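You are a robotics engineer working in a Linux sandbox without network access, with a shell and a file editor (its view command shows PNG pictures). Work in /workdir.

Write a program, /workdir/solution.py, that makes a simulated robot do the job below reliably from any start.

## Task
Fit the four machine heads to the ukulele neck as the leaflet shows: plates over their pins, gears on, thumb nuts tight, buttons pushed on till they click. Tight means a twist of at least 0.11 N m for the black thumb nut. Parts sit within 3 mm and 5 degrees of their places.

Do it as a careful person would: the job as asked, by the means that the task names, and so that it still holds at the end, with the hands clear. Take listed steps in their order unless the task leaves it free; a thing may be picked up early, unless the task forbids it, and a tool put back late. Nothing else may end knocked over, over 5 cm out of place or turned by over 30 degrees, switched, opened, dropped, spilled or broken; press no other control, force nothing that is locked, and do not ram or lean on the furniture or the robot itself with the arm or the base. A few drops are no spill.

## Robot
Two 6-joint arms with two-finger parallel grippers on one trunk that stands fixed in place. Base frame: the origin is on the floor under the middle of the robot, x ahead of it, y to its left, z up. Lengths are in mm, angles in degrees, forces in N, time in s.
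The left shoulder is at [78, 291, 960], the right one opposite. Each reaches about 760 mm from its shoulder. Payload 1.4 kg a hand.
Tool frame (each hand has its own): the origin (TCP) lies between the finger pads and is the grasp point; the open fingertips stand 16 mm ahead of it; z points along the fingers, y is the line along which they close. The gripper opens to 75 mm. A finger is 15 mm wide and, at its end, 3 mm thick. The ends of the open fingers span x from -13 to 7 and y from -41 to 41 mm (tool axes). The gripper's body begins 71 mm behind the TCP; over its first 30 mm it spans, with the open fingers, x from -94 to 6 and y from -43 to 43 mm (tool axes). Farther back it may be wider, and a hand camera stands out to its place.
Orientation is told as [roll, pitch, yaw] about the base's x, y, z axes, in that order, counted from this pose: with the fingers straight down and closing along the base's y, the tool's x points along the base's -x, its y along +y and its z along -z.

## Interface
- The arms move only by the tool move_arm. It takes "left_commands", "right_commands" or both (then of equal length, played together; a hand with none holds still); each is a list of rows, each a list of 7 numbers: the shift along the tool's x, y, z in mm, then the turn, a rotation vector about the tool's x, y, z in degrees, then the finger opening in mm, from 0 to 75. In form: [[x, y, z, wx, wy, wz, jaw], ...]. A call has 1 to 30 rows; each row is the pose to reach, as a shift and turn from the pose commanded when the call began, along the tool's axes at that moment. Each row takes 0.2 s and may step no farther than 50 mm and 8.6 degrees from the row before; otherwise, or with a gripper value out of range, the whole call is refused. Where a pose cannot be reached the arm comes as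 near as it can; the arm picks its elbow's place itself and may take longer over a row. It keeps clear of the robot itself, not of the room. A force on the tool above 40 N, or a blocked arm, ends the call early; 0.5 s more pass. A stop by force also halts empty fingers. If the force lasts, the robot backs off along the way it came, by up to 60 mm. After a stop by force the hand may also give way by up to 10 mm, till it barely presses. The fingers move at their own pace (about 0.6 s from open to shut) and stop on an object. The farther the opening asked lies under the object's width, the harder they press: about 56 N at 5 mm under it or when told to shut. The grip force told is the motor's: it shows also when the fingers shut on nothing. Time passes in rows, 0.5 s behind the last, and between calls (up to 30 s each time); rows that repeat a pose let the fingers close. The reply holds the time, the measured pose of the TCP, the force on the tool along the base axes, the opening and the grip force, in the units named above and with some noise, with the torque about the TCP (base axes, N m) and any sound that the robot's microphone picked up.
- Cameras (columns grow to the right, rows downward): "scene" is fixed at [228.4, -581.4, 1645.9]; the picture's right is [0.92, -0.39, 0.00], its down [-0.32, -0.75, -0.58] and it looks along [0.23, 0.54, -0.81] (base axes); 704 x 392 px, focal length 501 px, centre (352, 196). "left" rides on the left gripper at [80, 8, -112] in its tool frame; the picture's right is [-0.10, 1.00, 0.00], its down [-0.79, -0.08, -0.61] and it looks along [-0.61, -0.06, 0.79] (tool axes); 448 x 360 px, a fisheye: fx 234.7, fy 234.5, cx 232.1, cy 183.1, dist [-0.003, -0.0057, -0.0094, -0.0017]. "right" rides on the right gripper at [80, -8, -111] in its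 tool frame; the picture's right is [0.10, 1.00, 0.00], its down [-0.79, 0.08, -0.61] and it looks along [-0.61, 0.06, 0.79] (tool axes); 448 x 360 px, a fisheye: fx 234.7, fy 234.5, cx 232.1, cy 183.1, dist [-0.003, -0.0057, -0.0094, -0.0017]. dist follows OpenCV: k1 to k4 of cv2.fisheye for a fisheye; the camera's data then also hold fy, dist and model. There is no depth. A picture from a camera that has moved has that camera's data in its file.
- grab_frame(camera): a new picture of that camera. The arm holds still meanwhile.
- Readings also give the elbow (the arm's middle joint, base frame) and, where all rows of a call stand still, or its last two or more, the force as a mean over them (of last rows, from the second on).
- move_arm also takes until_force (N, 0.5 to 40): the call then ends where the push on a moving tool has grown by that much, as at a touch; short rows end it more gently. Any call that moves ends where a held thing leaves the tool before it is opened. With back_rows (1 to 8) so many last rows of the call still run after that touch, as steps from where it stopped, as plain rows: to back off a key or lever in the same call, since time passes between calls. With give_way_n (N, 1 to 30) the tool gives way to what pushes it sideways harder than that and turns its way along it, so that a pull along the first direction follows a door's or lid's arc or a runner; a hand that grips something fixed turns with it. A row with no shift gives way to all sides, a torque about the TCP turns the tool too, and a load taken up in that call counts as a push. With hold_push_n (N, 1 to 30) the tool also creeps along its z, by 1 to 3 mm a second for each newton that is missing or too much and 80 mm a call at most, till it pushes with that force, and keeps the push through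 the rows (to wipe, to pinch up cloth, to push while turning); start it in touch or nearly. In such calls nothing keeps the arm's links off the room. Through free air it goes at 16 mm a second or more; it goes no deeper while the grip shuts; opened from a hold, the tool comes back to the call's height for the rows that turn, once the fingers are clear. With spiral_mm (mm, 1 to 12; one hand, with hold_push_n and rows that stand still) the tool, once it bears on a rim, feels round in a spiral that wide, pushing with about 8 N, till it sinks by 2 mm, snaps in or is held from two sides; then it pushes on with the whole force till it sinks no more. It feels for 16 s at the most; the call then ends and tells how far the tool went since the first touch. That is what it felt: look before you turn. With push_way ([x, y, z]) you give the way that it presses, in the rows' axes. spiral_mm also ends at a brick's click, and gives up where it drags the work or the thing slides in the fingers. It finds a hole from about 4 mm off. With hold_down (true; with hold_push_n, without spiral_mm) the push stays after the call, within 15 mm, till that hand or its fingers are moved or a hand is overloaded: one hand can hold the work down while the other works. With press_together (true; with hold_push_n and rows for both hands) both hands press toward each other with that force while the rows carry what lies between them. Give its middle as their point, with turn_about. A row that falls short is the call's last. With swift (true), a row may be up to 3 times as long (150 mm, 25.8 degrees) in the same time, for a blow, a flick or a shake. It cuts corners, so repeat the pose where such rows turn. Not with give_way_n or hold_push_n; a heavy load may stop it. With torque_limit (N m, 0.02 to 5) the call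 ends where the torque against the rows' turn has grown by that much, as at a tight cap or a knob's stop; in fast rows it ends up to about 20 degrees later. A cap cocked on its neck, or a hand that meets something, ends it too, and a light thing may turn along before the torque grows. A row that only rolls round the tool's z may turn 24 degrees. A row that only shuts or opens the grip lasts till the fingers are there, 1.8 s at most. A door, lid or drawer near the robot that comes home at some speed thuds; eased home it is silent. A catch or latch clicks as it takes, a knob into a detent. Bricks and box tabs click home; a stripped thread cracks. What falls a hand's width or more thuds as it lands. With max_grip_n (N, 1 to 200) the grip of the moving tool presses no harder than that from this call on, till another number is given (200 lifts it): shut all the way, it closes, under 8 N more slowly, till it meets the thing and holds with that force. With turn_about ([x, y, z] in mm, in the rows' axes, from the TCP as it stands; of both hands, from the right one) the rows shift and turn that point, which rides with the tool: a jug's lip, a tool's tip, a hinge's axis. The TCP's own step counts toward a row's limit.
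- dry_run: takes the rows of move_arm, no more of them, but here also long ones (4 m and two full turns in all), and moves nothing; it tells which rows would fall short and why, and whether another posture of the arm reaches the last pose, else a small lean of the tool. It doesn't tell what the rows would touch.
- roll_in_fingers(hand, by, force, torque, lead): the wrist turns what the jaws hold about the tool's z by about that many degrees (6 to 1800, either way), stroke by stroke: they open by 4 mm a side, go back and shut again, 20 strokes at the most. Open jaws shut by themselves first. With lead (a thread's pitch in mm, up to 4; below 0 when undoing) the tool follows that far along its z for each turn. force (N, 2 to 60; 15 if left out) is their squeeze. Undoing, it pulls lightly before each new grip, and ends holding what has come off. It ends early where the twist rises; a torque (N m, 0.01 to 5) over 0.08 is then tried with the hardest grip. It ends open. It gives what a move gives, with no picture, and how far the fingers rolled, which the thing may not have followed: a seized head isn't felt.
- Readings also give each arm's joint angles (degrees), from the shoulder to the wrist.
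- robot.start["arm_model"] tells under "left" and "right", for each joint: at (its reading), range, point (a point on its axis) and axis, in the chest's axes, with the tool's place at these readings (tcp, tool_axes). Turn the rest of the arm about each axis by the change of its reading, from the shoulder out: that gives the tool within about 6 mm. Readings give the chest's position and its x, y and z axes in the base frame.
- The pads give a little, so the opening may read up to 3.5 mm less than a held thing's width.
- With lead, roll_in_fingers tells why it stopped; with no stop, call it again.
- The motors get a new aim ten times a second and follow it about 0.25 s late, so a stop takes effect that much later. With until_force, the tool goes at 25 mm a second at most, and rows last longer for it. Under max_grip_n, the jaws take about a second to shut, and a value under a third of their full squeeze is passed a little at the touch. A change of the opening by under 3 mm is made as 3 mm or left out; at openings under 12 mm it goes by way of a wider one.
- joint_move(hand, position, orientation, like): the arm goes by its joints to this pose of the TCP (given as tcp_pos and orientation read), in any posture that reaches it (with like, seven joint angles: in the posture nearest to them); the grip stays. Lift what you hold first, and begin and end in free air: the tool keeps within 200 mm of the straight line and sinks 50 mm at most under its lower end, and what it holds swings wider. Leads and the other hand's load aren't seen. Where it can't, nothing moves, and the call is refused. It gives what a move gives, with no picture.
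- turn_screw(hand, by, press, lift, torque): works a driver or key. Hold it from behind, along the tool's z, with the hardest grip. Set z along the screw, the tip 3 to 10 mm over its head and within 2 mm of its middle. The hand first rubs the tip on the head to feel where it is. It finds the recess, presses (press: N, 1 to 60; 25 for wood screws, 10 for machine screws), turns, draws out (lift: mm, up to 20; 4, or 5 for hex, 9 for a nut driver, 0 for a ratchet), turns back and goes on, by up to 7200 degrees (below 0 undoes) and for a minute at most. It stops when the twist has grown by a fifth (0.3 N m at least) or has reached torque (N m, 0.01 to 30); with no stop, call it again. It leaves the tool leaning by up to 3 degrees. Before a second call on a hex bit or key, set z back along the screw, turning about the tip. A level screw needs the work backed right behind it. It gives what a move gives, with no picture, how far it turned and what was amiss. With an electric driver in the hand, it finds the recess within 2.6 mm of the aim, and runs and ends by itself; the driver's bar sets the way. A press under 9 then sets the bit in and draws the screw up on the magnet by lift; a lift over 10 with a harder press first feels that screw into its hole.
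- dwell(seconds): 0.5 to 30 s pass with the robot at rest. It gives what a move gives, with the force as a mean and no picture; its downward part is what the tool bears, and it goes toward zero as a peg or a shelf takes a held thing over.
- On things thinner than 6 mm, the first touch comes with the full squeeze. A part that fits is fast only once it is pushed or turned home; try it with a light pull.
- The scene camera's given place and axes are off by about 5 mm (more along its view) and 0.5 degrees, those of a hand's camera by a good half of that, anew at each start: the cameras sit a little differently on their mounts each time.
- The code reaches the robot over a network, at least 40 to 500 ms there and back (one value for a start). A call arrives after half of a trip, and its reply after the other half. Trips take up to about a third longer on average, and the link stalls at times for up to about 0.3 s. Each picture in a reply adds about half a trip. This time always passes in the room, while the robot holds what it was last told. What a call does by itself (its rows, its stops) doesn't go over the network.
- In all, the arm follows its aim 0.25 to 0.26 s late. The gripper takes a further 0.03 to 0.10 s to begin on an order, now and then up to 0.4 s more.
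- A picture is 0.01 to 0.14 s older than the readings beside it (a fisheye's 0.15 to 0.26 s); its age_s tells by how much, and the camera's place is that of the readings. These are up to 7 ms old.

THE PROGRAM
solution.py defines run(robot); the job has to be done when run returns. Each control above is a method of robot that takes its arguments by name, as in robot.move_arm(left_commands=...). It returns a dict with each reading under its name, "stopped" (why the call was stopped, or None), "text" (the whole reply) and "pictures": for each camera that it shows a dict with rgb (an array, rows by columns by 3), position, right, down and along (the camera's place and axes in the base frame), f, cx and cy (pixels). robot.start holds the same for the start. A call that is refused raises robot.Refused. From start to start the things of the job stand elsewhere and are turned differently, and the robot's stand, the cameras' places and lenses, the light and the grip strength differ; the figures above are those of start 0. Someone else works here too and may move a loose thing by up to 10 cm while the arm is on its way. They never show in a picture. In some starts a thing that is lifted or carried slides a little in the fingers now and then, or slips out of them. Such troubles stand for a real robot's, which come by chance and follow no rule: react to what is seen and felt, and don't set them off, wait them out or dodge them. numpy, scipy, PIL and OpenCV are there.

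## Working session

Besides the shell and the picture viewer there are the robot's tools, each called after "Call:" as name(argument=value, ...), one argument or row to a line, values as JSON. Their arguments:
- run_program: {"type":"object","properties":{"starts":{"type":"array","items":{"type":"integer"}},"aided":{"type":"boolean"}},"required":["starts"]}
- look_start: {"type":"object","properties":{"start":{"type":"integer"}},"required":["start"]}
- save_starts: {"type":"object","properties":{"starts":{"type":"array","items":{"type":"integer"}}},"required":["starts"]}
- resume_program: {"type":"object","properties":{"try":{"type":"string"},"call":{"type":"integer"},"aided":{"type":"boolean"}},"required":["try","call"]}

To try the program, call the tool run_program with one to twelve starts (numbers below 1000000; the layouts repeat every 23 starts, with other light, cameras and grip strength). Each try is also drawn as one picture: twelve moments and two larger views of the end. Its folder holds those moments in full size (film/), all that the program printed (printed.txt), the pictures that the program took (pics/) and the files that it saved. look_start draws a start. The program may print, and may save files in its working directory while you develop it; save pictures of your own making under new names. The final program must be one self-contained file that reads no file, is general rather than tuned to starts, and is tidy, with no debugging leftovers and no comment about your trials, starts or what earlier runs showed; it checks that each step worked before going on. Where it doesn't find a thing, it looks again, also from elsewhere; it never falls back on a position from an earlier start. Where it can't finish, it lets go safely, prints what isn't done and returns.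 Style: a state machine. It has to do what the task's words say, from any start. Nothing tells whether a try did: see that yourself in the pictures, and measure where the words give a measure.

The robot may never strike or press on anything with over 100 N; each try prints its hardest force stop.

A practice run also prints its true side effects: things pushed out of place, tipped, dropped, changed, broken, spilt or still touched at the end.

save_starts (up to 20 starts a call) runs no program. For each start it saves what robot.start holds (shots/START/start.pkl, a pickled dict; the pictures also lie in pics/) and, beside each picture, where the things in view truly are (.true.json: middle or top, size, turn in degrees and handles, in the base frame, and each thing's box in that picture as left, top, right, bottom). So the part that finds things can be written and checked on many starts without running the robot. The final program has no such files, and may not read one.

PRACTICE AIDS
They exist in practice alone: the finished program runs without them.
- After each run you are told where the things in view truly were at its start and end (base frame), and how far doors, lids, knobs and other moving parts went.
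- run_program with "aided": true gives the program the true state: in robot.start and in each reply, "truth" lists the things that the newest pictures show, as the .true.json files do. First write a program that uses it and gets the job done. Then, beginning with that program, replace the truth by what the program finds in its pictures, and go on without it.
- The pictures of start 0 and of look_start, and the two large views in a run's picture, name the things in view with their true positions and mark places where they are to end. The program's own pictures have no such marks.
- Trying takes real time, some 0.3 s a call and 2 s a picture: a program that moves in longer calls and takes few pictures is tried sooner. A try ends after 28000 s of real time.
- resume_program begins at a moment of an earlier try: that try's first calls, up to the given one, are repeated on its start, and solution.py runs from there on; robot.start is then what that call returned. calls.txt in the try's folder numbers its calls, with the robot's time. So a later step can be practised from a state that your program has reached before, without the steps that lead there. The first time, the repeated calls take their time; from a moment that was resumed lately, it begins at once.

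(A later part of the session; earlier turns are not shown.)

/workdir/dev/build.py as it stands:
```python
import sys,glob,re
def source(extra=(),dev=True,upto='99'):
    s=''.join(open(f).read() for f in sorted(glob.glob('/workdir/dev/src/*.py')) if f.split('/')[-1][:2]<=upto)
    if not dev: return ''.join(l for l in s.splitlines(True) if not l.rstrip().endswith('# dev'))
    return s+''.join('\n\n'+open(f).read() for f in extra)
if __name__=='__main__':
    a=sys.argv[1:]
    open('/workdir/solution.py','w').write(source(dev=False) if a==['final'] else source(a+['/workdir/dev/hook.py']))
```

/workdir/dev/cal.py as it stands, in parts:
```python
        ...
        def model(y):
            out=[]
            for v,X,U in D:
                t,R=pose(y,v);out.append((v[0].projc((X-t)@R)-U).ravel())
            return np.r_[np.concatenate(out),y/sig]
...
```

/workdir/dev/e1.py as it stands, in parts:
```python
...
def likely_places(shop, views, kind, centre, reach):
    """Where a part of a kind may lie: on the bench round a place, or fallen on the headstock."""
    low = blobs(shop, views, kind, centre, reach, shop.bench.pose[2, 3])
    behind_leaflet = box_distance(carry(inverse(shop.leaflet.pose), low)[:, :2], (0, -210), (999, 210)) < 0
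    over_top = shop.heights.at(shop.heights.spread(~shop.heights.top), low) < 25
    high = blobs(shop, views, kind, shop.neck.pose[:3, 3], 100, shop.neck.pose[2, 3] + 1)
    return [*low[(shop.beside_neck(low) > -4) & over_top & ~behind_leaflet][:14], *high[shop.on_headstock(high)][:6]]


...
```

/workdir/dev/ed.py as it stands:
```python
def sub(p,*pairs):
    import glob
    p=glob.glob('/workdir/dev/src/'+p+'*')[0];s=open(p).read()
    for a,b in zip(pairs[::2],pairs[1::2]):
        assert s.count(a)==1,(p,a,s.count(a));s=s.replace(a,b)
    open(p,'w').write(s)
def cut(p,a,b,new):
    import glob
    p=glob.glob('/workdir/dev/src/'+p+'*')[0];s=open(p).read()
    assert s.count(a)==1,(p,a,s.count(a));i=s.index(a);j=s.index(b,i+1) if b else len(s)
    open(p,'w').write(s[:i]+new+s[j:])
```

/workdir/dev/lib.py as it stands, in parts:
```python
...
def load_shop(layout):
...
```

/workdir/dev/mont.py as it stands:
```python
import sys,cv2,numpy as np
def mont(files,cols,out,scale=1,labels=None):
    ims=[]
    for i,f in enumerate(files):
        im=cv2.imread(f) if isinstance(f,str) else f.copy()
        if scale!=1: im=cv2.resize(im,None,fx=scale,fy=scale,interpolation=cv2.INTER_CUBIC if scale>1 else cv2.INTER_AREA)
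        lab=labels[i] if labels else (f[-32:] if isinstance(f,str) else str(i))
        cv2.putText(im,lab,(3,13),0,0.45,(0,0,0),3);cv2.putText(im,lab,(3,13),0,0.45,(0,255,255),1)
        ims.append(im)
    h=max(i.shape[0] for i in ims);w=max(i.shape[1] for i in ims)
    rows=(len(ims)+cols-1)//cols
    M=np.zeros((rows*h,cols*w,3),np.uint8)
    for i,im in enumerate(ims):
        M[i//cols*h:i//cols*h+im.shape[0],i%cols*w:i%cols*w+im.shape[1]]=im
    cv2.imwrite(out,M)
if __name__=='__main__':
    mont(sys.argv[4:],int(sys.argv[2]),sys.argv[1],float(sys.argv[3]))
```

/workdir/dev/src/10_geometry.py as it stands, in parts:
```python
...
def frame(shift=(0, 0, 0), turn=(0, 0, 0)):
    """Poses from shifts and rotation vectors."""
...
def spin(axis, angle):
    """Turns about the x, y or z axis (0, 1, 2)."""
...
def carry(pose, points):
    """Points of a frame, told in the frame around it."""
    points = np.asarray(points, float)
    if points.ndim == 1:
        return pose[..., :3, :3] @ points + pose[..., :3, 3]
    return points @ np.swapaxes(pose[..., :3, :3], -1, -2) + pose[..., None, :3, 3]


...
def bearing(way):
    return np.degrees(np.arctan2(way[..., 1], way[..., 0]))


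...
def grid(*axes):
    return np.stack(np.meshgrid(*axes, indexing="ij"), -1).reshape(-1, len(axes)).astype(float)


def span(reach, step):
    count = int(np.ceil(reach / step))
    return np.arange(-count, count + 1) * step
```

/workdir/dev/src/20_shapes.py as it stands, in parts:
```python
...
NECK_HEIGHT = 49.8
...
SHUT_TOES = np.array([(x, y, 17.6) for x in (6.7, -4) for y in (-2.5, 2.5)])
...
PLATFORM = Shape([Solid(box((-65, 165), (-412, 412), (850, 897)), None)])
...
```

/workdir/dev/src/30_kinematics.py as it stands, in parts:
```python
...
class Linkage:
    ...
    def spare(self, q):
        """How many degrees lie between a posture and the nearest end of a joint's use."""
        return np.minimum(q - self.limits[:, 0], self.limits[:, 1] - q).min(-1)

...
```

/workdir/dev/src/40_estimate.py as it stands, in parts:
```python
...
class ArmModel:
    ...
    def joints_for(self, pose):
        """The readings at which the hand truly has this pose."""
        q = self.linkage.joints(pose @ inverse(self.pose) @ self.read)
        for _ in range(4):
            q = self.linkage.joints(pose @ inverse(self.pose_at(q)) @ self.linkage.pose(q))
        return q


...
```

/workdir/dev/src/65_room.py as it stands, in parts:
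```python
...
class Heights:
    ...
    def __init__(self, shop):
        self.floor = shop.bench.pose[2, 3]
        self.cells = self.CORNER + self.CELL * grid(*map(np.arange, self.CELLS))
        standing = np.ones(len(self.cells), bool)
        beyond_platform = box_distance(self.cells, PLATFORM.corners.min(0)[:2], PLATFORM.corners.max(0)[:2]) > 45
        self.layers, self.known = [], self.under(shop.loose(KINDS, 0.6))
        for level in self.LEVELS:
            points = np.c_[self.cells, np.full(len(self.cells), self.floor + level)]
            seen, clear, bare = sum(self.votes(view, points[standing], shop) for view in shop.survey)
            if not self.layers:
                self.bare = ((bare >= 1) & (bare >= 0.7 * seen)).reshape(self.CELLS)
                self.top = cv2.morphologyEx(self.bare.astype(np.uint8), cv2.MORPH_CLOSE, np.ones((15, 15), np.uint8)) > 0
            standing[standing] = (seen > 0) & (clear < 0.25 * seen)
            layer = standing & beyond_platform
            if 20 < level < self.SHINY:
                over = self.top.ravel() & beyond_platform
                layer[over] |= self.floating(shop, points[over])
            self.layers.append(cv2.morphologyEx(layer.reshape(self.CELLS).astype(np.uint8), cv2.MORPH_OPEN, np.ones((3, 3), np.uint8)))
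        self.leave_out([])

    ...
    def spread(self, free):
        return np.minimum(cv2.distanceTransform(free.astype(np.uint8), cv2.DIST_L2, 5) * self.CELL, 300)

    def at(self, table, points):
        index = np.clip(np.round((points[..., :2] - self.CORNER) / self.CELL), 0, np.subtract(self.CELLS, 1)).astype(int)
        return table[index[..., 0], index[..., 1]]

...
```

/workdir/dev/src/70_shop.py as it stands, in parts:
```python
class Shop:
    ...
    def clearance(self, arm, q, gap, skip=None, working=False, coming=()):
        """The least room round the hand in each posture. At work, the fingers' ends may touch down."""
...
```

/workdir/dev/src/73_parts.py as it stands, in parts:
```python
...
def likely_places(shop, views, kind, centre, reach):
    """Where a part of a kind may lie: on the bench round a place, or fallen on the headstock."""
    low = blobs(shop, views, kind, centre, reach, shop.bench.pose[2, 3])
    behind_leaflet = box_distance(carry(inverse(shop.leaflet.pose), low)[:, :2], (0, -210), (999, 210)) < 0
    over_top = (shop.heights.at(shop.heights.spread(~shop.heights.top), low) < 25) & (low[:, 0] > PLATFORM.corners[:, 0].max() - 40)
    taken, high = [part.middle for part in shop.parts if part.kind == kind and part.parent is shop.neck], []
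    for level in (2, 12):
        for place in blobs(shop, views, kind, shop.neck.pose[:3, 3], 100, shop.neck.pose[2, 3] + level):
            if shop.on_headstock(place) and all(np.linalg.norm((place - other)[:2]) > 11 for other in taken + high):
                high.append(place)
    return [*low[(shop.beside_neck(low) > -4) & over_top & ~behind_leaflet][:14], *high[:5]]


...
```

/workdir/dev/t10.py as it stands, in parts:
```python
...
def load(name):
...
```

```bash
cd /workdir && ls runs/029_start31/film runs/029_start31 | head -40; sed -n 668,674p runs/029_start31/calls.txt | cut -c1-300; python3 dev/map.py 8 300 -300 330 14 250 -400 330 0 560 0 150; python3 - <<'E'
import sys;sys.path.insert(0,'/workdir/dev')
from lib import *
st,log=pickle.load(open('runs/029_start31/log.pkl','rb'))
for n in range(668,673):
    nm,kw,r=log[n]
    if nm=='move_arm': print(n,len(kw.get('right_commands',[])),r['right_tcp_pos'],r['right_orientation'],r['right_force'],r['right_joint angles'],r['right_elbow'],(r['stopped'] or '')[:300])
E
```

```text
runs/029_start31:
calls.txt
film
film.png
log.pkl
notes.txt
pics
printed.txt
solution.py

runs/029_start31/film:
00_0s.png
01_52s.png
02_107s.png
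03_193s.png
04_284s.png
05_450s.png
06_623s.png
07_963s.png
08_1132s.png
09_1325s.png
10_1641s.png
11_1907s.png
668 1857.3 s move_arm
669 1857.5 s grab_frame
670 1869.1 s move_arm
671 1873.1 s move_arm
672 1875.2 s move_arm
673 1883.9 s move_arm
674 1889.2 s move_arm
669 30 [203.7, -474.1, 963.0] [13.0, 12.6, -69.2] [3.9, 2.8, 5.9] [-62.3, 8.4, 0.0, 103.7, 78.8, 75.6, 6.9] [86.9, -351.9, 1221.0] 
670 30 [111.6, -473.9, 971.8] [0.6, 25.8, -150.6] [1.0, 0.6, 4.0] [-101.6, -2.9, 0.0, 118.2, 81.8, 70.4, 46.1] [58.9, -307.0, 1223.9] stopped in row 18 (right hand): the force on the tool passed its limit at 43 N (the readings are from after the stop); the commanded pose is now the measured one
671 28 [159.6, -477.9, 982.9] [-3.4, 17.4, -135.0] [0.0, -0.1, 0.7] [-80.5, -0.3, 0.0, 109.5, 83.9, 78.0, 52.6] [62.8, -318.9, 1224.0] stopped in row 6 (right hand): the force on the tool passed its limit at 40 N (the readings are from after the stop); the commanded pose is now the measured one
672 30 [386.6, -306.2, 931.8] [-0.8, 8.2, 36.7] [-2.8, -0.1, -0.4] [5.4, 26.8, 0.0, 84.2, 75.6, 94.9, -31.1] [198.1, -287.1, 1196.1] Traceback (most recent call last):
  File "/workdir/dev/map.py", line 9, in <module>
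    hi=np.max([H.at(l,w)*(k+1) for k,l in enumerate(H.layers)],0);im[hi>0]=cv2.applyColorMap((hi[hi>0]*20).astype(np.uint8)[:,None],cv2.COLORMAP_JET)[:,0]
                                                                           ~~~~~~~~~~~~~~~~~~~~~~~~~~~~~~~~~~~~~~~~~~~~~~~~~~~~~~~~~~~~~~~~~~~~~~~~~~^^^^^
TypeError: 'NoneType' object is not subscriptable
```

View /workdir/out/m.png

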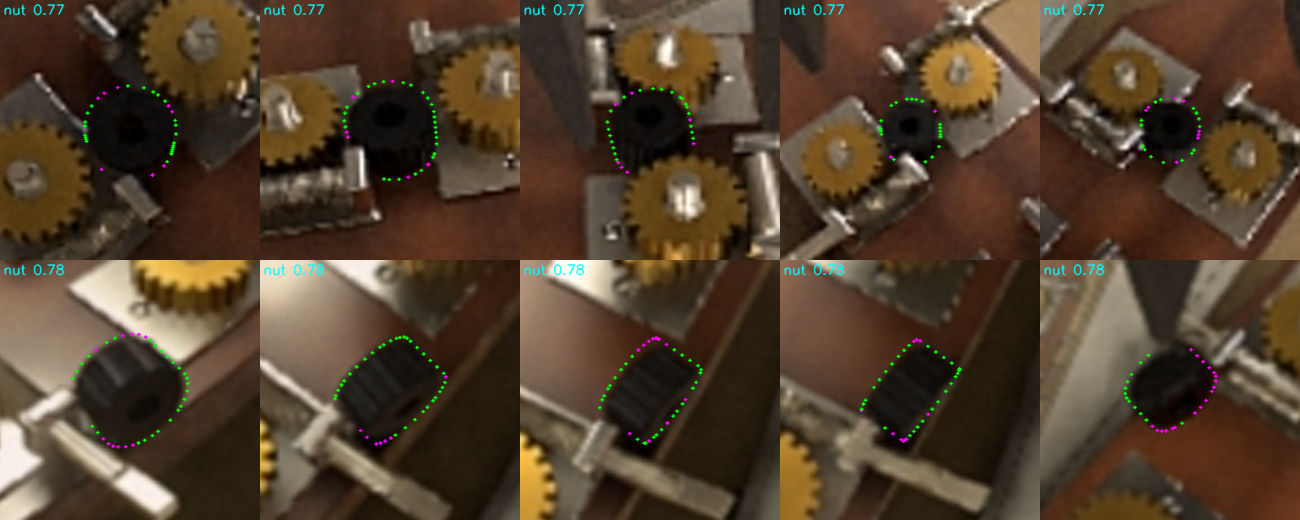

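```bash
cd /workdir && sed -i 's/im\[hi>0\]=cv2.applyColorMap((hi\[hi>0\]\*20).astype(np.uint8)\[:,None\],cv2.COLORMAP_JET)\[:,0\]/im[hi>0]=cv2.applyColorMap((hi*20).astype(np.uint8)[:,None],cv2.COLORMAP_JET)[hi>0,0]/' dev/map.py && python3 dev/map.py 8 300 -300 330 14 250 -400 330 0 560 0 150 && python3 - <<'E'
import cv2,numpy as np
a=cv2.imread('/workdir/out/m.png');b=[cv2.resize(cv2.imread(f),(750,418)) for f in('/workdir/runs/029_start31/film/11_1907s.png','/workdir/shots/14/pics/000_scene.png')]
cv2.imwrite('/workdir/out/m.png',np.vstack([a,np.hstack(b)]))
E
```

```text
(no output)
```

View /workdir/out/m.png

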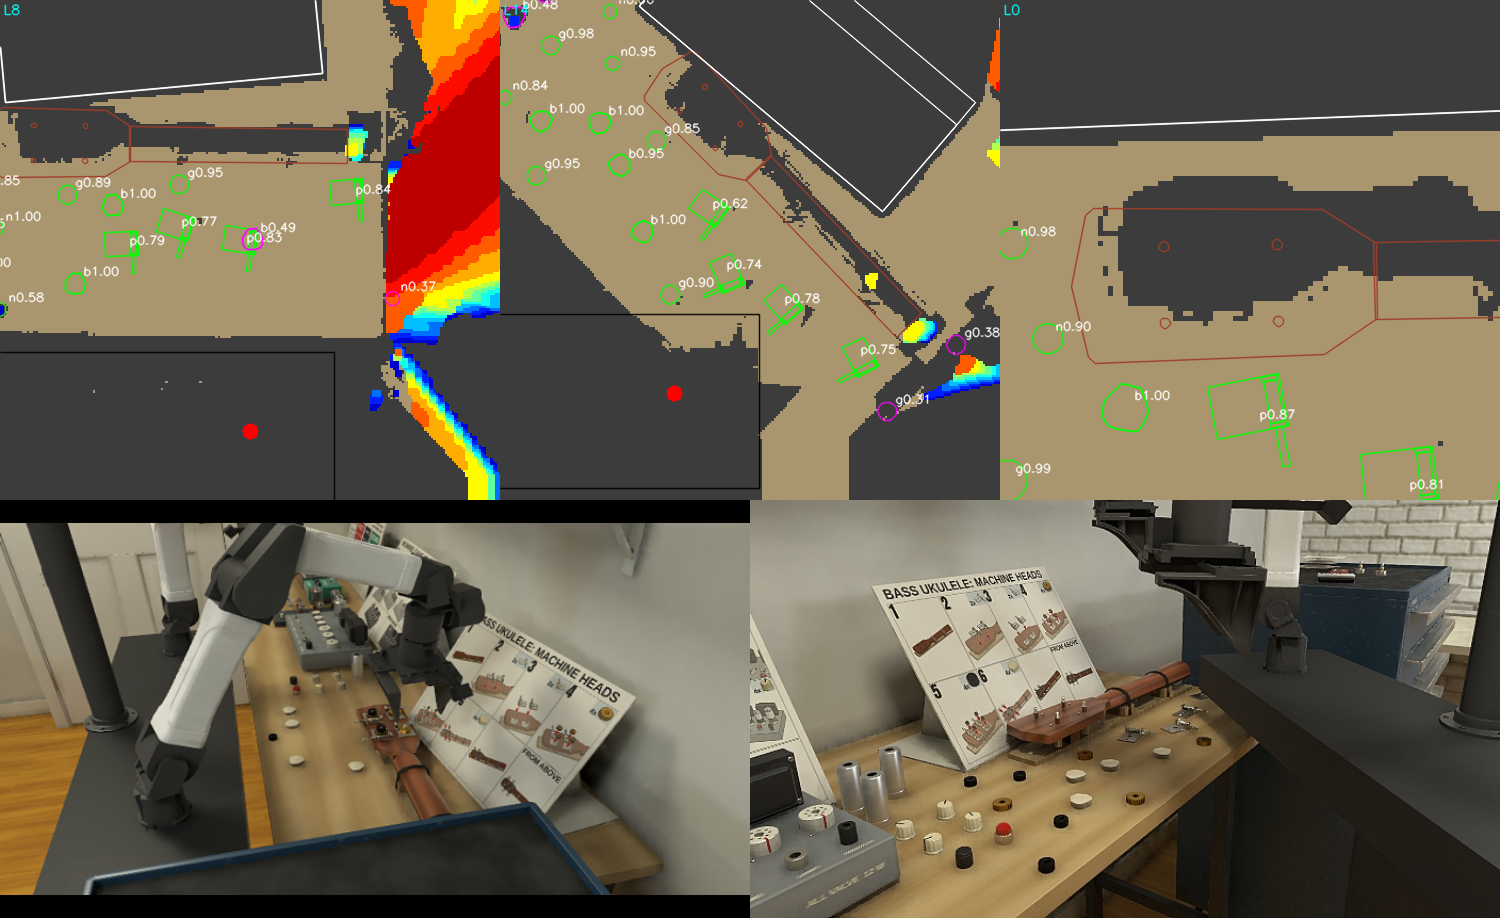

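```bash
cd /workdir && python3 - <<'E'
import sys;sys.path.insert(0,'/workdir/dev')
from ed import *
sub('73','''    over_top = (shop.heights.at(shop.heights.spread(~shop.heights.top), low) < 25) & (low[:, 0] > PLATFORM.corners[:, 0].max() - 40)
''','''    over_top = shop.heights.at(shop.heights.spread(~shop.heights.top), low) < 25
''')
sub('65','''                self.top = cv2.morphologyEx(self.bare.astype(np.uint8), cv2.MORPH_CLOSE, np.ones((15, 15), np.uint8)) > 0
''','''                _, patches, sizes, _ = cv2.connectedComponentsWithStats(
                    cv2.morphologyEx(self.bare.astype(np.uint8), cv2.MORPH_CLOSE, np.ones((15, 15), np.uint8)))
                self.top = (patches > 0) & (sizes[patches, cv2.CC_STAT_AREA] > 2000)
''')
E
grep -i "nut\|neck" runs/029_start23/printed.txt | head; python3 - <<'E'
import sys;sys.path.insert(0,'/workdir/dev')
from lib import *
st,log=pickle.load(open('runs/029_start23/log.pkl','rb'))
seen={}
for nm,kw,r in log:
    for t in r.get('truth') or []:
        if 'nut' in t['name'] or 'neck' in t['name'] or 'head' in t['name']: seen[t['name'],tuple(t['centre'])]=t
print([(k,v.get('turn')) for k,v in seen.items() if 'neck' in k[0] or ('nut' in k[0] and k[1][2] in(745,806)) or ('head' in k[0] and k[1][2]==797)][:30])
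shop=load_shop(0)
N=shop.neck.pose
for arm in shop.arms:
  for X in (54,57,60,63):
    place=carry(N,(X,8,10-NECK_HEIGHT))
    options = grid(np.arange(-10, 41, 2.5), span(45, 5), span(120, 10))
    hands = spin(2, bearing(place - arm.linkage.foot)) @ spin(1, 180 - options[:, 0]) @ spin(0, options[:, 1]) @ spin(2, options[:, 2])
    toes = SHUT_TOES[carry(hands, SHUT_TOES)[..., 2].argmin(1)];hands=frame(place)@hands@frame(-toes)
    q=arm.model.joints_for(hands);sp=arm.linkage.spare(q);ok=sp>1.5
    room=shop.clearance(arm,q[ok],0,None,True)
    i=np.argsort(-room)[:3];print(arm.side,X,[(options[ok][k].tolist(),round(room[k],1),round(sp[ok][k],1)) for k in i],q[ok][i[0]].round())
print(arm.linkage.limits)
E
```

```text
search: no thumb nut is to be seen
search: no thumb nut is to be seen
search: no thumb nut is to be seen
Not done: thumb nut 4, tuning button 4
[(('black thumb nut', (612.0, 193.0, 745.0)), None), (('black thumb nut', (574.0, 133.0, 745.0)), None), (('black thumb nut', (515.0, 114.0, 745.0)), None), (('machine head', (510.0, 42.0, 797.0)), None), (('machine head', (510.0, 43.0, 797.0)), None), (('machine head', (510.0, -25.0, 797.0)), None), (('machine head', (580.0, 45.0, 797.0)), None), (('machine head', (579.0, -23.0, 797.0)), None), (('machine head', (580.0, -23.0, 797.0)), None), (('black thumb nut', (597.0, 26.0, 745.0)), None), (('black thumb nut', (522.0, 44.0, 806.0)), None), (('black thumb nut', (522.0, -24.0, 806.0)), None), (('machine head', (580.0, 44.0, 797.0)), None), (('black thumb nut', (568.0, 44.0, 806.0)), None)]
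left 54 [([37.5, 35.0, -30.0], np.float64(-1.0), np.float64(11.1)), ([40.0, 40.0, -20.0], np.float64(-1.4), np.float64(9.4)), ([32.5, 30.0, -20.0], np.float64(-1.7), np.float64(1.8))] [-15.  81.  33.  33. 134. -16.]
left 57 [([37.5, 35.0, -20.0], np.float64(0.7), np.float64(10.8)), ([27.5, 15.0, -40.0], np.float64(0.4), np.float64(5.4)), ([25.0, 35.0, 60.0], np.float64(-0.0), np.float64(6.6))] [-16.  81.  33.  33. 134.  -7.]
left 60 [([35.0, 30.0, -20.0], np.float64(2.8), np.float64(9.3)), ([32.5, 25.0, -20.0], np.float64(2.2), np.float64(8.3)), ([30.0, 20.0, -30.0], np.float64(2.0), np.float64(3.9))] [-17.  80.  31.  35. 128.  -9.]
left 63 [([35.0, 30.0, -20.0], np.float64(5.3), np.float64(5.3)), ([32.5, 25.0, -20.0], np.float64(5.2), np.float64(3.9)), ([37.5, 30.0, -20.0], np.float64(4.2), np.float64(17.0))] [-17.  82.  27.  37. 128.  -9.]
right 54 [([40.0, -25.0, 30.0], np.float64(-6.2), np.float64(7.8)), ([40.0, -25.0, 20.0], np.float64(-6.3), np.float64(10.0)), ([37.5, -20.0, 30.0], np.float64(-6.4), np.float64(6.8))] [20. 82. 30. 34. 56. 21.]
right 57 [([40.0, -25.0, 30.0], np.float64(-3.4), np.float64(3.4)), ([37.5, -20.0, 30.0], np.float64(-3.9), np.float64(1.9)), ([40.0, -25.0, 20.0], np.float64(-4.0), np.float64(6.1))] [19. 84. 25. 36. 57. 22.]
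right 60 [([40.0, -20.0, 20.0], np.float64(-3.6), np.float64(13.7)), ([40.0, -20.0, 30.0], np.float64(-3.7), np.float64(12.8)), ([40.0, -25.0, 60.0], np.float64(-4.1), np.float64(4.9))] [21. 78. 35. 30. 63. 14.]
right 63 [([40.0, -20.0, 30.0], np.float64(-1.0), np.float64(9.6)), ([37.5, -15.0, 20.0], np.float64(-1.7), np.float64(5.7)), ([40.0, -20.0, 20.0], np.float64(-2.2), np.float64(10.6))] [21. 81. 31. 32. 62. 23.]
[[-148.    173.  ]
 [ -88.    118.  ]
 [  21.77  175.  ]
 [ -88.     88.  ]
 [   2.    178.  ]
 [-118.    118.  ]]
```

```bash
cd /workdir && grep -h -A22 "STATE slide_out" runs/028_start25/notes.txt runs/029_start23/notes.txt runs/028_start33/notes.txt runs/028_start30/notes.txt | grep -v "see neck" | sed -E 's/ +/ /g' | cut -c1-130 | head -120
```

```text
[934 t=2552] STATE slide_out
[937 t=2567] see button ok sup 0.98 n 41 sur 0.8 [ 0.02 2.45 0.05 0.08 -0.02 1.54]
[937 t=2567] confirm button 0.98 0.82 [ 0. 0.03 0. 0. 0. -0.3 ]
[939 t=2575] poke [-0.95 0.53 8.67] [-0.3 -0.1 2.8]
[940 t=2579] slid [ 30.96 -59.09 -0. ] [ 35. -60.62 0. ] [-0.2 1.3 4.5]
[943 t=2583] see button ok sup 1.00 n 40 sur 0.9 [-3.83 3.7 0.03 0.05 -0.02 -3.81]
[945 t=2591] poke [-2.22 0.34 8.28] [0. 0.1 1.9]
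[946 t=2594] slid [ 17.61 -31.02 -0. ] [ 21.73 -31.93 0. ] [-1.4 0.5 2.5]
[949 t=2598] see button ok sup 0.97 n 40 sur 0.7 [-2.62 3.55 -0.04 0.02 0. -0.53]
[949 t=2598] STATE choose
[949 t=2598] STATE approach
[949 t=2598] PLAN button 2 [ 287.5 -217.29 746.38] right 0.0 -5.0 False 16.37 3.22 [414. 39. 741.93] 135.0
[951 t=2606] see button ok sup 0.98 n 45 sur 0.9 [-1.02 -0.23 -0.11 -0.05 0.16 -0.4 ]
[951 t=2606] confirm button 0.98 0.71 [-0.03 0. 0. 0. 0. -0.3 ]
[951 t=2606] STATE pick
[953 t=2610] see button ok sup 0.98 n 50 sur 0.7 [-0.47 -0.16 -0. -0.02 0.09 -0.19]
[954 t=2615] touch -0.48
[955 t=2618] pick off [ 0.55 0.08 -0.41 0.1 0.18 0.04]
--
[996 t=2732] STATE slide_out
[999 t=2747] see button ok sup 1.00 n 43 sur 0.6 [ 1.13 -1.05 0.4 -0.01 0.07 0.93]
[999 t=2747] confirm button 1.0 0.77 [-0.01 -0.01 0. 0. 0. 0.24]
[1001 t=2755] poke [ 1.12 -0.56 9.32] [ 0.3 -0.3 3. ]
[1002 t=2757] slid [26.47 39.56 0. ] [25. 43.3 0. ] [ 0.3 -1.5 1.7]
[1005 t=2762] see button ok sup 1.00 n 47 sur 1.0 [-4.66 -2.89 0.29 0.02 0.09 0.07]
[1005 t=2762] STATE choose
[1005 t=2762] STATE approach
[1005 t=2762] PLAN button 3 [325.51 -16.78 746.52] left 0.0 10.0 False 13.2 2.3 [258. -36. 742.07] -105.0
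[1007 t=2769] see button ok sup 1.00 n 45 sur 1.4 [-0.41 0.66 0.07 0.08 0.06 0.15]
[1007 t=2769] confirm button 1.0 0.77 [-0.1 0.08 0. 0. 0. 0.89]
[1007 t=2769] STATE pick
[1009 t=2772] see button ok sup 1.00 n 50 sur 1.6 [-0.64 -0.53 -0.05 -0.03 0.1 -0.18]
[1010 t=2777] touch -0.31
[1011 t=2780] pick off [-0.4 -0.16 -0.47 -0.12 0.27 -0.06]
[1012 t=2786] gap 25.9 49.0
[1013 t=2788] STATE restage
[1016 t=2795] see button ok sup 0.57 n 44 sur 1.9 [ 0.94 -0.15 0.45 0.18 0.4 0.95]
--
[107 t=354] STATE slide_out
[109 t=363] STATE find_again
[115 t=379] FOUND ('gear', 0.67, 592.0, -110.0)
[115 t=379] STATE choose
[115 t=379] STATE approach
[115 t=379] PLAN gear aside [ 592.33 -110.48 742.46] left 0.0 -30.0 True inf inf [515.87 49.68 790.41] 75.82
[115 t=379] SLIDE 21.24 [ 25. -43.3 0. ]
[115 t=379] STATE slide_out
[119 t=396] poke [-5.78 -4.27 -1.13] [-0.4 -0.3 0.4]
[120 t=399] slid [ 13.35 -39.4 -0. ] [ 25. -43.3 0. ] [-6. 0.2 2.9]
[125 t=411] poke [-7.25 -2.81 -1. ] [-0.2 1.4 2.3]
[126 t=412] slid [ 1.06 -7.42 -0. ] [11.65 -3.9 0. ] [-5.9 0.4 2.1]
[131 t=424] poke [-6.64 -3.31 -1.3 ] [-1.1 0.3 1.7]
[132 t=426] slid [-0.88 -2.06 -0. ] [10.59 3.52 0. ] [-4.9 -0.6 0.6]
[135 t=430] STATE choose
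[135 t=430] STATE approach
[135 t=430] PLAN gear aside [ 605.86 -159.36 742.46] right 0.0 25.0 False 29.05 16.07 [405. 84. 738.46] 0.0
[137 t=435] STATE pick
[140 t=443] touch -0.58
[141 t=447] pick off [ 0.78 0.14 -0.1 0.03 0.2 -0.16]
[142 t=449] gap 0.0 42.9
[142 t=449] TROUBLE the fingers did not close on the brass gear
[142 t=449] STATE recover
[144 t=454] STATE find_again
--
[351 t=978] STATE slide_out
[354 t=991] STATE find_again
[361 t=1008] FOUND ('gear', 0.67, 601.0, -41.0)
[361 t=1008] STATE choose
[361 t=1008] STATE approach
[361 t=1008] PLAN gear 3 [601.35 -40.78 743.84] left 0.0 -30.0 True inf inf [562.82 -15.37 791.85] -178.93
[361 t=1008] SLIDE 18.44 [ 18.12 -67.61 0. ]
[361 t=1008] STATE slide_out
[366 t=1028] poke [-0.92 -2.65 4.94] [3.2 1.7 3.5]
[367 t=1032] slid [ 18.88 -72.13 -0. ] [ 18.12 -67.61 0. ] [1.8 0.3 1.3]
[370 t=1036] see gear ok sup 0.95 n 63 sur 0.9 [ 1.06 4.52 0.62 0.03 -0.07 0.04]
[370 t=1036] confirm gear 0.88 0.65 [-0.79 -0.23 0. 0. 0. -0. ] True
[370 t=1036] STATE choose
[370 t=1036] STATE approach
[370 t=1036] PLAN gear 3 [ 621.57 -108.65 743.94] right 45.0 30.0 True 20.12 13.38 [562.8 -15.49 791.94] -13.95
[372 t=1043] see gear ok sup 0.92 n 62 sur 0.6 [ 0.33 -0.61 0.63 0.02 -0.08 -0.04]
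[372 t=1043] confirm gear 0.82 0.52 [-0.5 -0.04 0. 0. 0. 0. ] True
[372 t=1043] STATE pick
[374 t=1047] see gear ok sup 0.91 n 66 sur 1.2 [-0.63 0.34 0.07 0.03 0.03 0.02]
[375 t=1052] touch -1.12
[376 t=1056] pick off [ 0.11 0.48 0.51 0.1 -0.12 0.02]
[377 t=1058] gap 22.1 55.1
[379 t=1059] see gear ok sup 0.98 n 57 sur 0.5 [ 0.25 -0.05 0.05 -0.32 0.04 0.01]
[379 t=1059] STATE bring
--
[54 t=144] STATE slide_out
[57 t=183] STATE find_again
[66 t=210] FOUND ('nut', 0.97, 463.0, -84.0)
[66 t=210] STATE choose
[66 t=210] STATE approach
[66 t=210] PLAN nut aside [462.88 -83.87 742.75] left 0.0 -30.0 True inf inf [479.22 46.47 797.55] 75.23
[66 t=210] SLIDE 14.3 [-43.3 -25. 0. ]
[66 t=210] STATE slide_out
[72 t=238] poke [1.66 2.71 8.68] [-0.4 0.7 3.4]
[73 t=240] slid [-31.94 -13.67 -0. ] [-21.65 -12.5 0. ] [ 1.6 -1.8 -0.3]
[76 t=244] see nut ok sup 0.67 n 43 sur 3.2 [20.87 2.23 -0.11 -0.01 -0.06 0.25]
[78 t=252] poke [-3.17 5.83 -0.78] [-0.4 -0.4 2.5]
[79 t=254] slid [-23.3 -2.59 -0. ] [-23.01 -9.78 0. ] [2.9 0. 1.6]
[82 t=258] see nut ok sup 0.64 n 44 sur 2.6 [ 7.63 15.97 -0.04 0.01 -0.01 0.35]
[84 t=266] poke [-0.21 3.41 4.24] [-0.3 0.4 1.5]
[85 t=268] slid [-15.06 -14.06 -0. ] [-11.44 -21.89 0. ] [-0.6 1.8 1.7]
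[88 t=272] see nut ok sup 0.67 n 45 sur 3.7 [ 5.67 23.84 0.07 0.04 0.01 0.42]
[90 t=280] poke [-1.99 5.53 8.14] [-1.1 0.7 1.8]
[91 t=282] slid [ -3.59 -26.93 -0. ] [ -0.78 -24.99 0. ] [-0.9 2.2 2.7]
[94 t=286] see nut NO sup 0.00 n 33 sur 0.0 [ 0. 0. 0. -0. 0. 0.]
[94 t=286] TROUBLE the thumb nut has not come along
[94 t=286] STATE recover
[94 t=286] STATE find_again
--
[81 t=262] STATE slide_out
[83 t=271] see button ok sup 1.00 n 31 sur 0.6 [ 0.27 -2.22 0.01 -0. -0. -0.06]
[83 t=271] confirm button 1.0 0.85 [-0.01 -0.01 0. 0. 0. 0.27]
[85 t=279] poke [-2.01 -2.77 6.69] [-1.6 -1.4 1.6]
[86 t=282] slid [-26.15 42.48 -0. ] [-25. 43.3 0. ] [-1.9 -3.2 3.4]
[89 t=286] see button ok sup 1.00 n 44 sur 1.1 [ 6.44 -0.62 -0.05 0.03 -0.02 -4.51]
[89 t=286] STATE choose
[89 t=286] STATE approach
```

```bash
cd /workdir; ls dev dev/src; wc -l dev/src/*.py; cat dev/src/82_slide.py
```

```text
dev:
base.py
build.py
cache.py
cachev.py
cal.py
cases.py
dump.py
e1.py
e2.py
ed.py
endtruth.py
fake.py
geo.py
hook.py
inhand.py
lib.py
map.py
mock.py
mont.py
n.sh
nuthist.py
nuts.py
passive.py
pics.py
refresh.py
replay.py
slips.py
src
t1.py
t10.py
t11.py
t2.py
t3.py
t4.py
t5.py
t6.py
t7.py
t8.py
t9.py
times.py
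v.py
w.py
x_all.py
x_bed.py
x_dith.py
x_exp.py
x_fit.py
x_guard.py
x_nut.py
x_push.py
x_ramp.py
x_servo.py
x_skew.py
x_survey.py
yaws.py

dev/src:
00_head.py
10_geometry.py
20_shapes.py
30_kinematics.py
40_estimate.py
50_vision.py
60_arm.py
65_room.py
70_shop.py
73_parts.py
75_survey.py
80_grasp.py
82_slide.py
85_skills.py
86_stock.py
87_nut.py
88_button.py
90_machine.py
    18 dev/src/00_head.py
    91 dev/src/10_geometry.py
   164 dev/src/20_shapes.py
    69 dev/src/30_kinematics.py
   174 dev/src/40_estimate.py
   232 dev/src/50_vision.py
   142 dev/src/60_arm.py
   146 dev/src/65_room.py
   236 dev/src/70_shop.py
   135 dev/src/73_parts.py
   154 dev/src/75_survey.py
   166 dev/src/80_grasp.py
   142 dev/src/82_slide.py
   246 dev/src/85_skills.py
    91 dev/src/86_stock.py
   167 dev/src/87_nut.py
   112 dev/src/88_button.py
   334 dev/src/90_machine.py
  2819 total


# --------------------------------------------------------------- sliding parts out of corners

@dataclass
class Slide:
    """An arm's pose with a fingertip on a part's top, that point of the tool, and the way to go."""
    arm: Arm
    hand: np.ndarray
    toe: np.ndarray
    shift: np.ndarray
    cost: float


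def top_of(part):
    return carry(part.pose, traits(part).top)


def pokes(arm, place):
    """The shut hand in all manner of attitudes with its lowest corner at a place, and those corners."""
    options = grid(np.arange(-50, 71, 5), span(45, 11), span(110, 22))
    hands = spin(2, bearing(place - arm.linkage.foot)) @ spin(1, 180 - options[:, 0]) @ spin(0, options[:, 1]) @ spin(2, options[:, 2])
    toes = SHUT_TOES[carry(hands, SHUT_TOES)[..., 2].argmin(1)]
    return frame(place) @ hands @ frame(-toes), toes


def free_shifts(shop, part):
    """Shifts along the bench by which a part meets nothing and ends on bare wood."""
    angles, lengths = np.radians(HEADINGS), np.arange(10, 201, 10)
    shifts = np.c_[np.cos(angles), np.sin(angles), 0 * angles][:, None] * lengths[:, None]
    points = np.concatenate([np.zeros((len(angles), 1, 3)), shifts], 1)[:, :, None] + carry(part.pose, part.shape.dots)
    local = carry(inverse(shop.neck.pose), points)
    room = np.minimum(shop.distances(points), box_distance(local[..., :2], (-30, -400), (30, 90)))
    for other in shop.parts:
        if other is not part and other.parent is shop.bench and other.trust > 0.4:
            local = carry(inverse(other.pose), points)[..., :2]
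            room = np.minimum(room, box_distance(local, other.shape.corners.min(0)[:2], other.shape.corners.max(0)[:2]))
    room = room.min(-1)
    free = np.cumprod(room[:, 1:] > np.minimum(room[:, :1] - 1, 5), axis=1) > 0
    free &= shop.heights.at(shop.heights.spread(shop.heights.bare), part.middle + shifts) > part.shape.radius
    return shifts[free & np.isin(lengths, (30, 50, 70, 100, 130, 160, 200))]


def plan_slide(shop, part):
    """The best way to slide a part, with a fingertip on its top, to where a hand can take it."""
    shifts = free_shifts(shop, part)
    best = Slide(None, None, None, None, np.inf)
    if not len(shifts):
        return best
    after = np.linalg.norm(shifts, axis=1) / 25 + np.max(
        [grasp_costs(shop, part, frame(shifts * share) @ part.pose, finished=True).min((0, 2, 3)) for share in (0.8, 1)], axis=0)
    for arm in shop.arms:
        hands, toes = pokes(arm, top_of(part))
        first = awkwardness(shop, arm, [hands, raised(hands, 20)], 0, part) + (180 - lean_of(hands)) / 15
        kept = np.argsort(first)[:min(np.isfinite(first).sum(), 60)]
        for number in np.argsort(after)[:30]:
            if len(kept) and first.min() + after[number] < best.cost:
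                ways = [frame(shifts[number] * share) @ hands[kept] for share in np.linspace(0, 1, 6)]
                cost = awkwardness(shop, arm, ways + [raised(ways[-1], 20)], 0, part) + first[kept] + after[number]
                if cost.min() < best.cost:
                    best = Slide(arm, hands[kept[cost.argmin()]], toes[kept[cost.argmin()]], shifts[number], cost.min())
    return best


def drag(shop, part, plan, shift):
    """Put the fingertip on the part and draw it along. A nut is pressed behind its middle, so that it doesn't tip."""
    arm = plan.arm
    place = top_of(part) - 5 * (part.shape is SHAPES["nut"]) * unit(shift)
    hand = frame(place - carry(plan.hand, plan.toe)) @ plan.hand
    arm.glide(raised(hand, 4))
    arm.glide(hand, plan.toe, 3 * DOWN)
    note("poke", carry(inverse(part.pose) @ arm.pose, plan.toe), arm.force)  # dev
    shares = np.linspace(0, 1, int(np.linalg.norm(shift) / 5) + 2)
    q = arm.model.joints_for(frame(np.outer(shares, shift)) @ hand)
    arm.play([row + arm.strain(row, plan.toe, 3.5 * DOWN + 1.2 * unit(shift)) for row in q])
    moved = (carry(arm.pose, plan.toe) - place) * (1, 1, 0)
    note("slid", moved, shift, arm.force)  # dev
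    lay(shop, part, frame(moved) @ part.pose, 2)
    arm.move([arm.model.q])
    arm.lift(22)


def slide(shop, part, plan):
    """Slide a part in strides, looking after each whether it has come along."""
    goal, stride, shape = part.middle + plan.shift, 25 if part.kind == "nut" else 70, part.shape
    for _ in range(int(np.linalg.norm(plan.shift) / stride) + 3):
        left = (goal - part.middle) * (1, 1, 0)
        if np.linalg.norm(left) < 10 or part.shape is not shape:
            return
        drag(shop, part, plan, unit(left) * min(np.linalg.norm(left), stride))
        view = shop.look(plan.arm)
        if shop.shows(view, part) and not confirm(shop, view, part, 3):
            raise Missing(f"the {KINDS[part.kind].name} has not come along")


def wanted_room(shop, button, homes, most):
    """How far the leaflet should go back for a hand to bring the buttons to their homes."""
    local, costs = shop.leaflet.local, []
    for distance in np.unique(np.clip((0, 20, 32, 42), 0, max(most, 0))):
        shop.leaflet.local = local @ flat(distance, 0)
        cost = grasp_costs(shop, button, homes, KINDS["button"].entry).min((0, 2, 3)).max()
        costs.append((min(cost, 60) + 6 * (distance > 0) + distance / 10, distance))
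    shop.leaflet.local = local
    return min(costs)[1]


def plan_push(shop, distance):
    """The arm and its pose with the shut fingers on the leaflet, as squarely on its middle as may be."""
    options, way = grid(span(40, 20), (70, 100, 130), span(60, 15), (25, 38, 50)), shop.leaflet.pose[:3, 0]
    places = carry(shop.leaflet.pose @ spin(1, 30), np.c_[np.zeros(len(options)), options[:, :2]])
    hands = hand_pose(places, bearing(way) + options[:, 2], options[:, 3])
    costs = []
    for arm in shop.arms:
        q = arm.model.joints_for(frame(np.outer((-25, distance + 25), way))[:, None] @ hands)
        spare, room = arm.linkage.spare(q).min(0), shop.clearance(arm, q[0], 0)
        taste = (np.abs(options - (0, 100, 0, 38)) / (10, 30, 20, 12)).sum(1)
        costs.append(np.where((spare > 3) & (room > 15), taste + 20 / np.clip(spare, 3, 25), np.inf))
    if not np.isfinite(np.min(costs)):
        raise Trouble("no hand gets at the leaflet")
    side, option = np.unravel_index(np.argmin(costs), np.shape(costs))
    note("PUSH AT", side, options[option], distance)  # dev
    return shop.arms[side], hands[option]


def push_leaflet(shop, arm, hand, distance):
    """Push the leaflet back a little."""
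    leaflet = shop.leaflet
    place, way = carry(hand, TIP), leaflet.pose[:3, 0]
    before = frame(-20 * way - 15 * DOWN) @ hand
    shop.park(shop.other(arm))
    shop.travel(arm, before, 0)
    shop.look(arm)
    for depth in np.arange(-10, distance + 25, 5):
        arm.glide(frame(depth * way) @ hand)
        moved = (carry(arm.pose, TIP) - place) @ way
        note("LEAF", depth, moved, arm.force)  # dev
        if moved > distance - 4 or np.linalg.norm(arm.force) > 9:
            break
    leaflet.put(shop.bench, leaflet.seen_from(shop.bench) @ flat(max(moved, 0), 0), [3, 3, 0, 0, 0, 1.5])
    arm.glide(before, step=8)
    shop.measure(shop.look(arm), leaflet, 0.4)
    note("LEAFLET", twist_of(leaflet.seen_from(shop.neck)))  # dev
```

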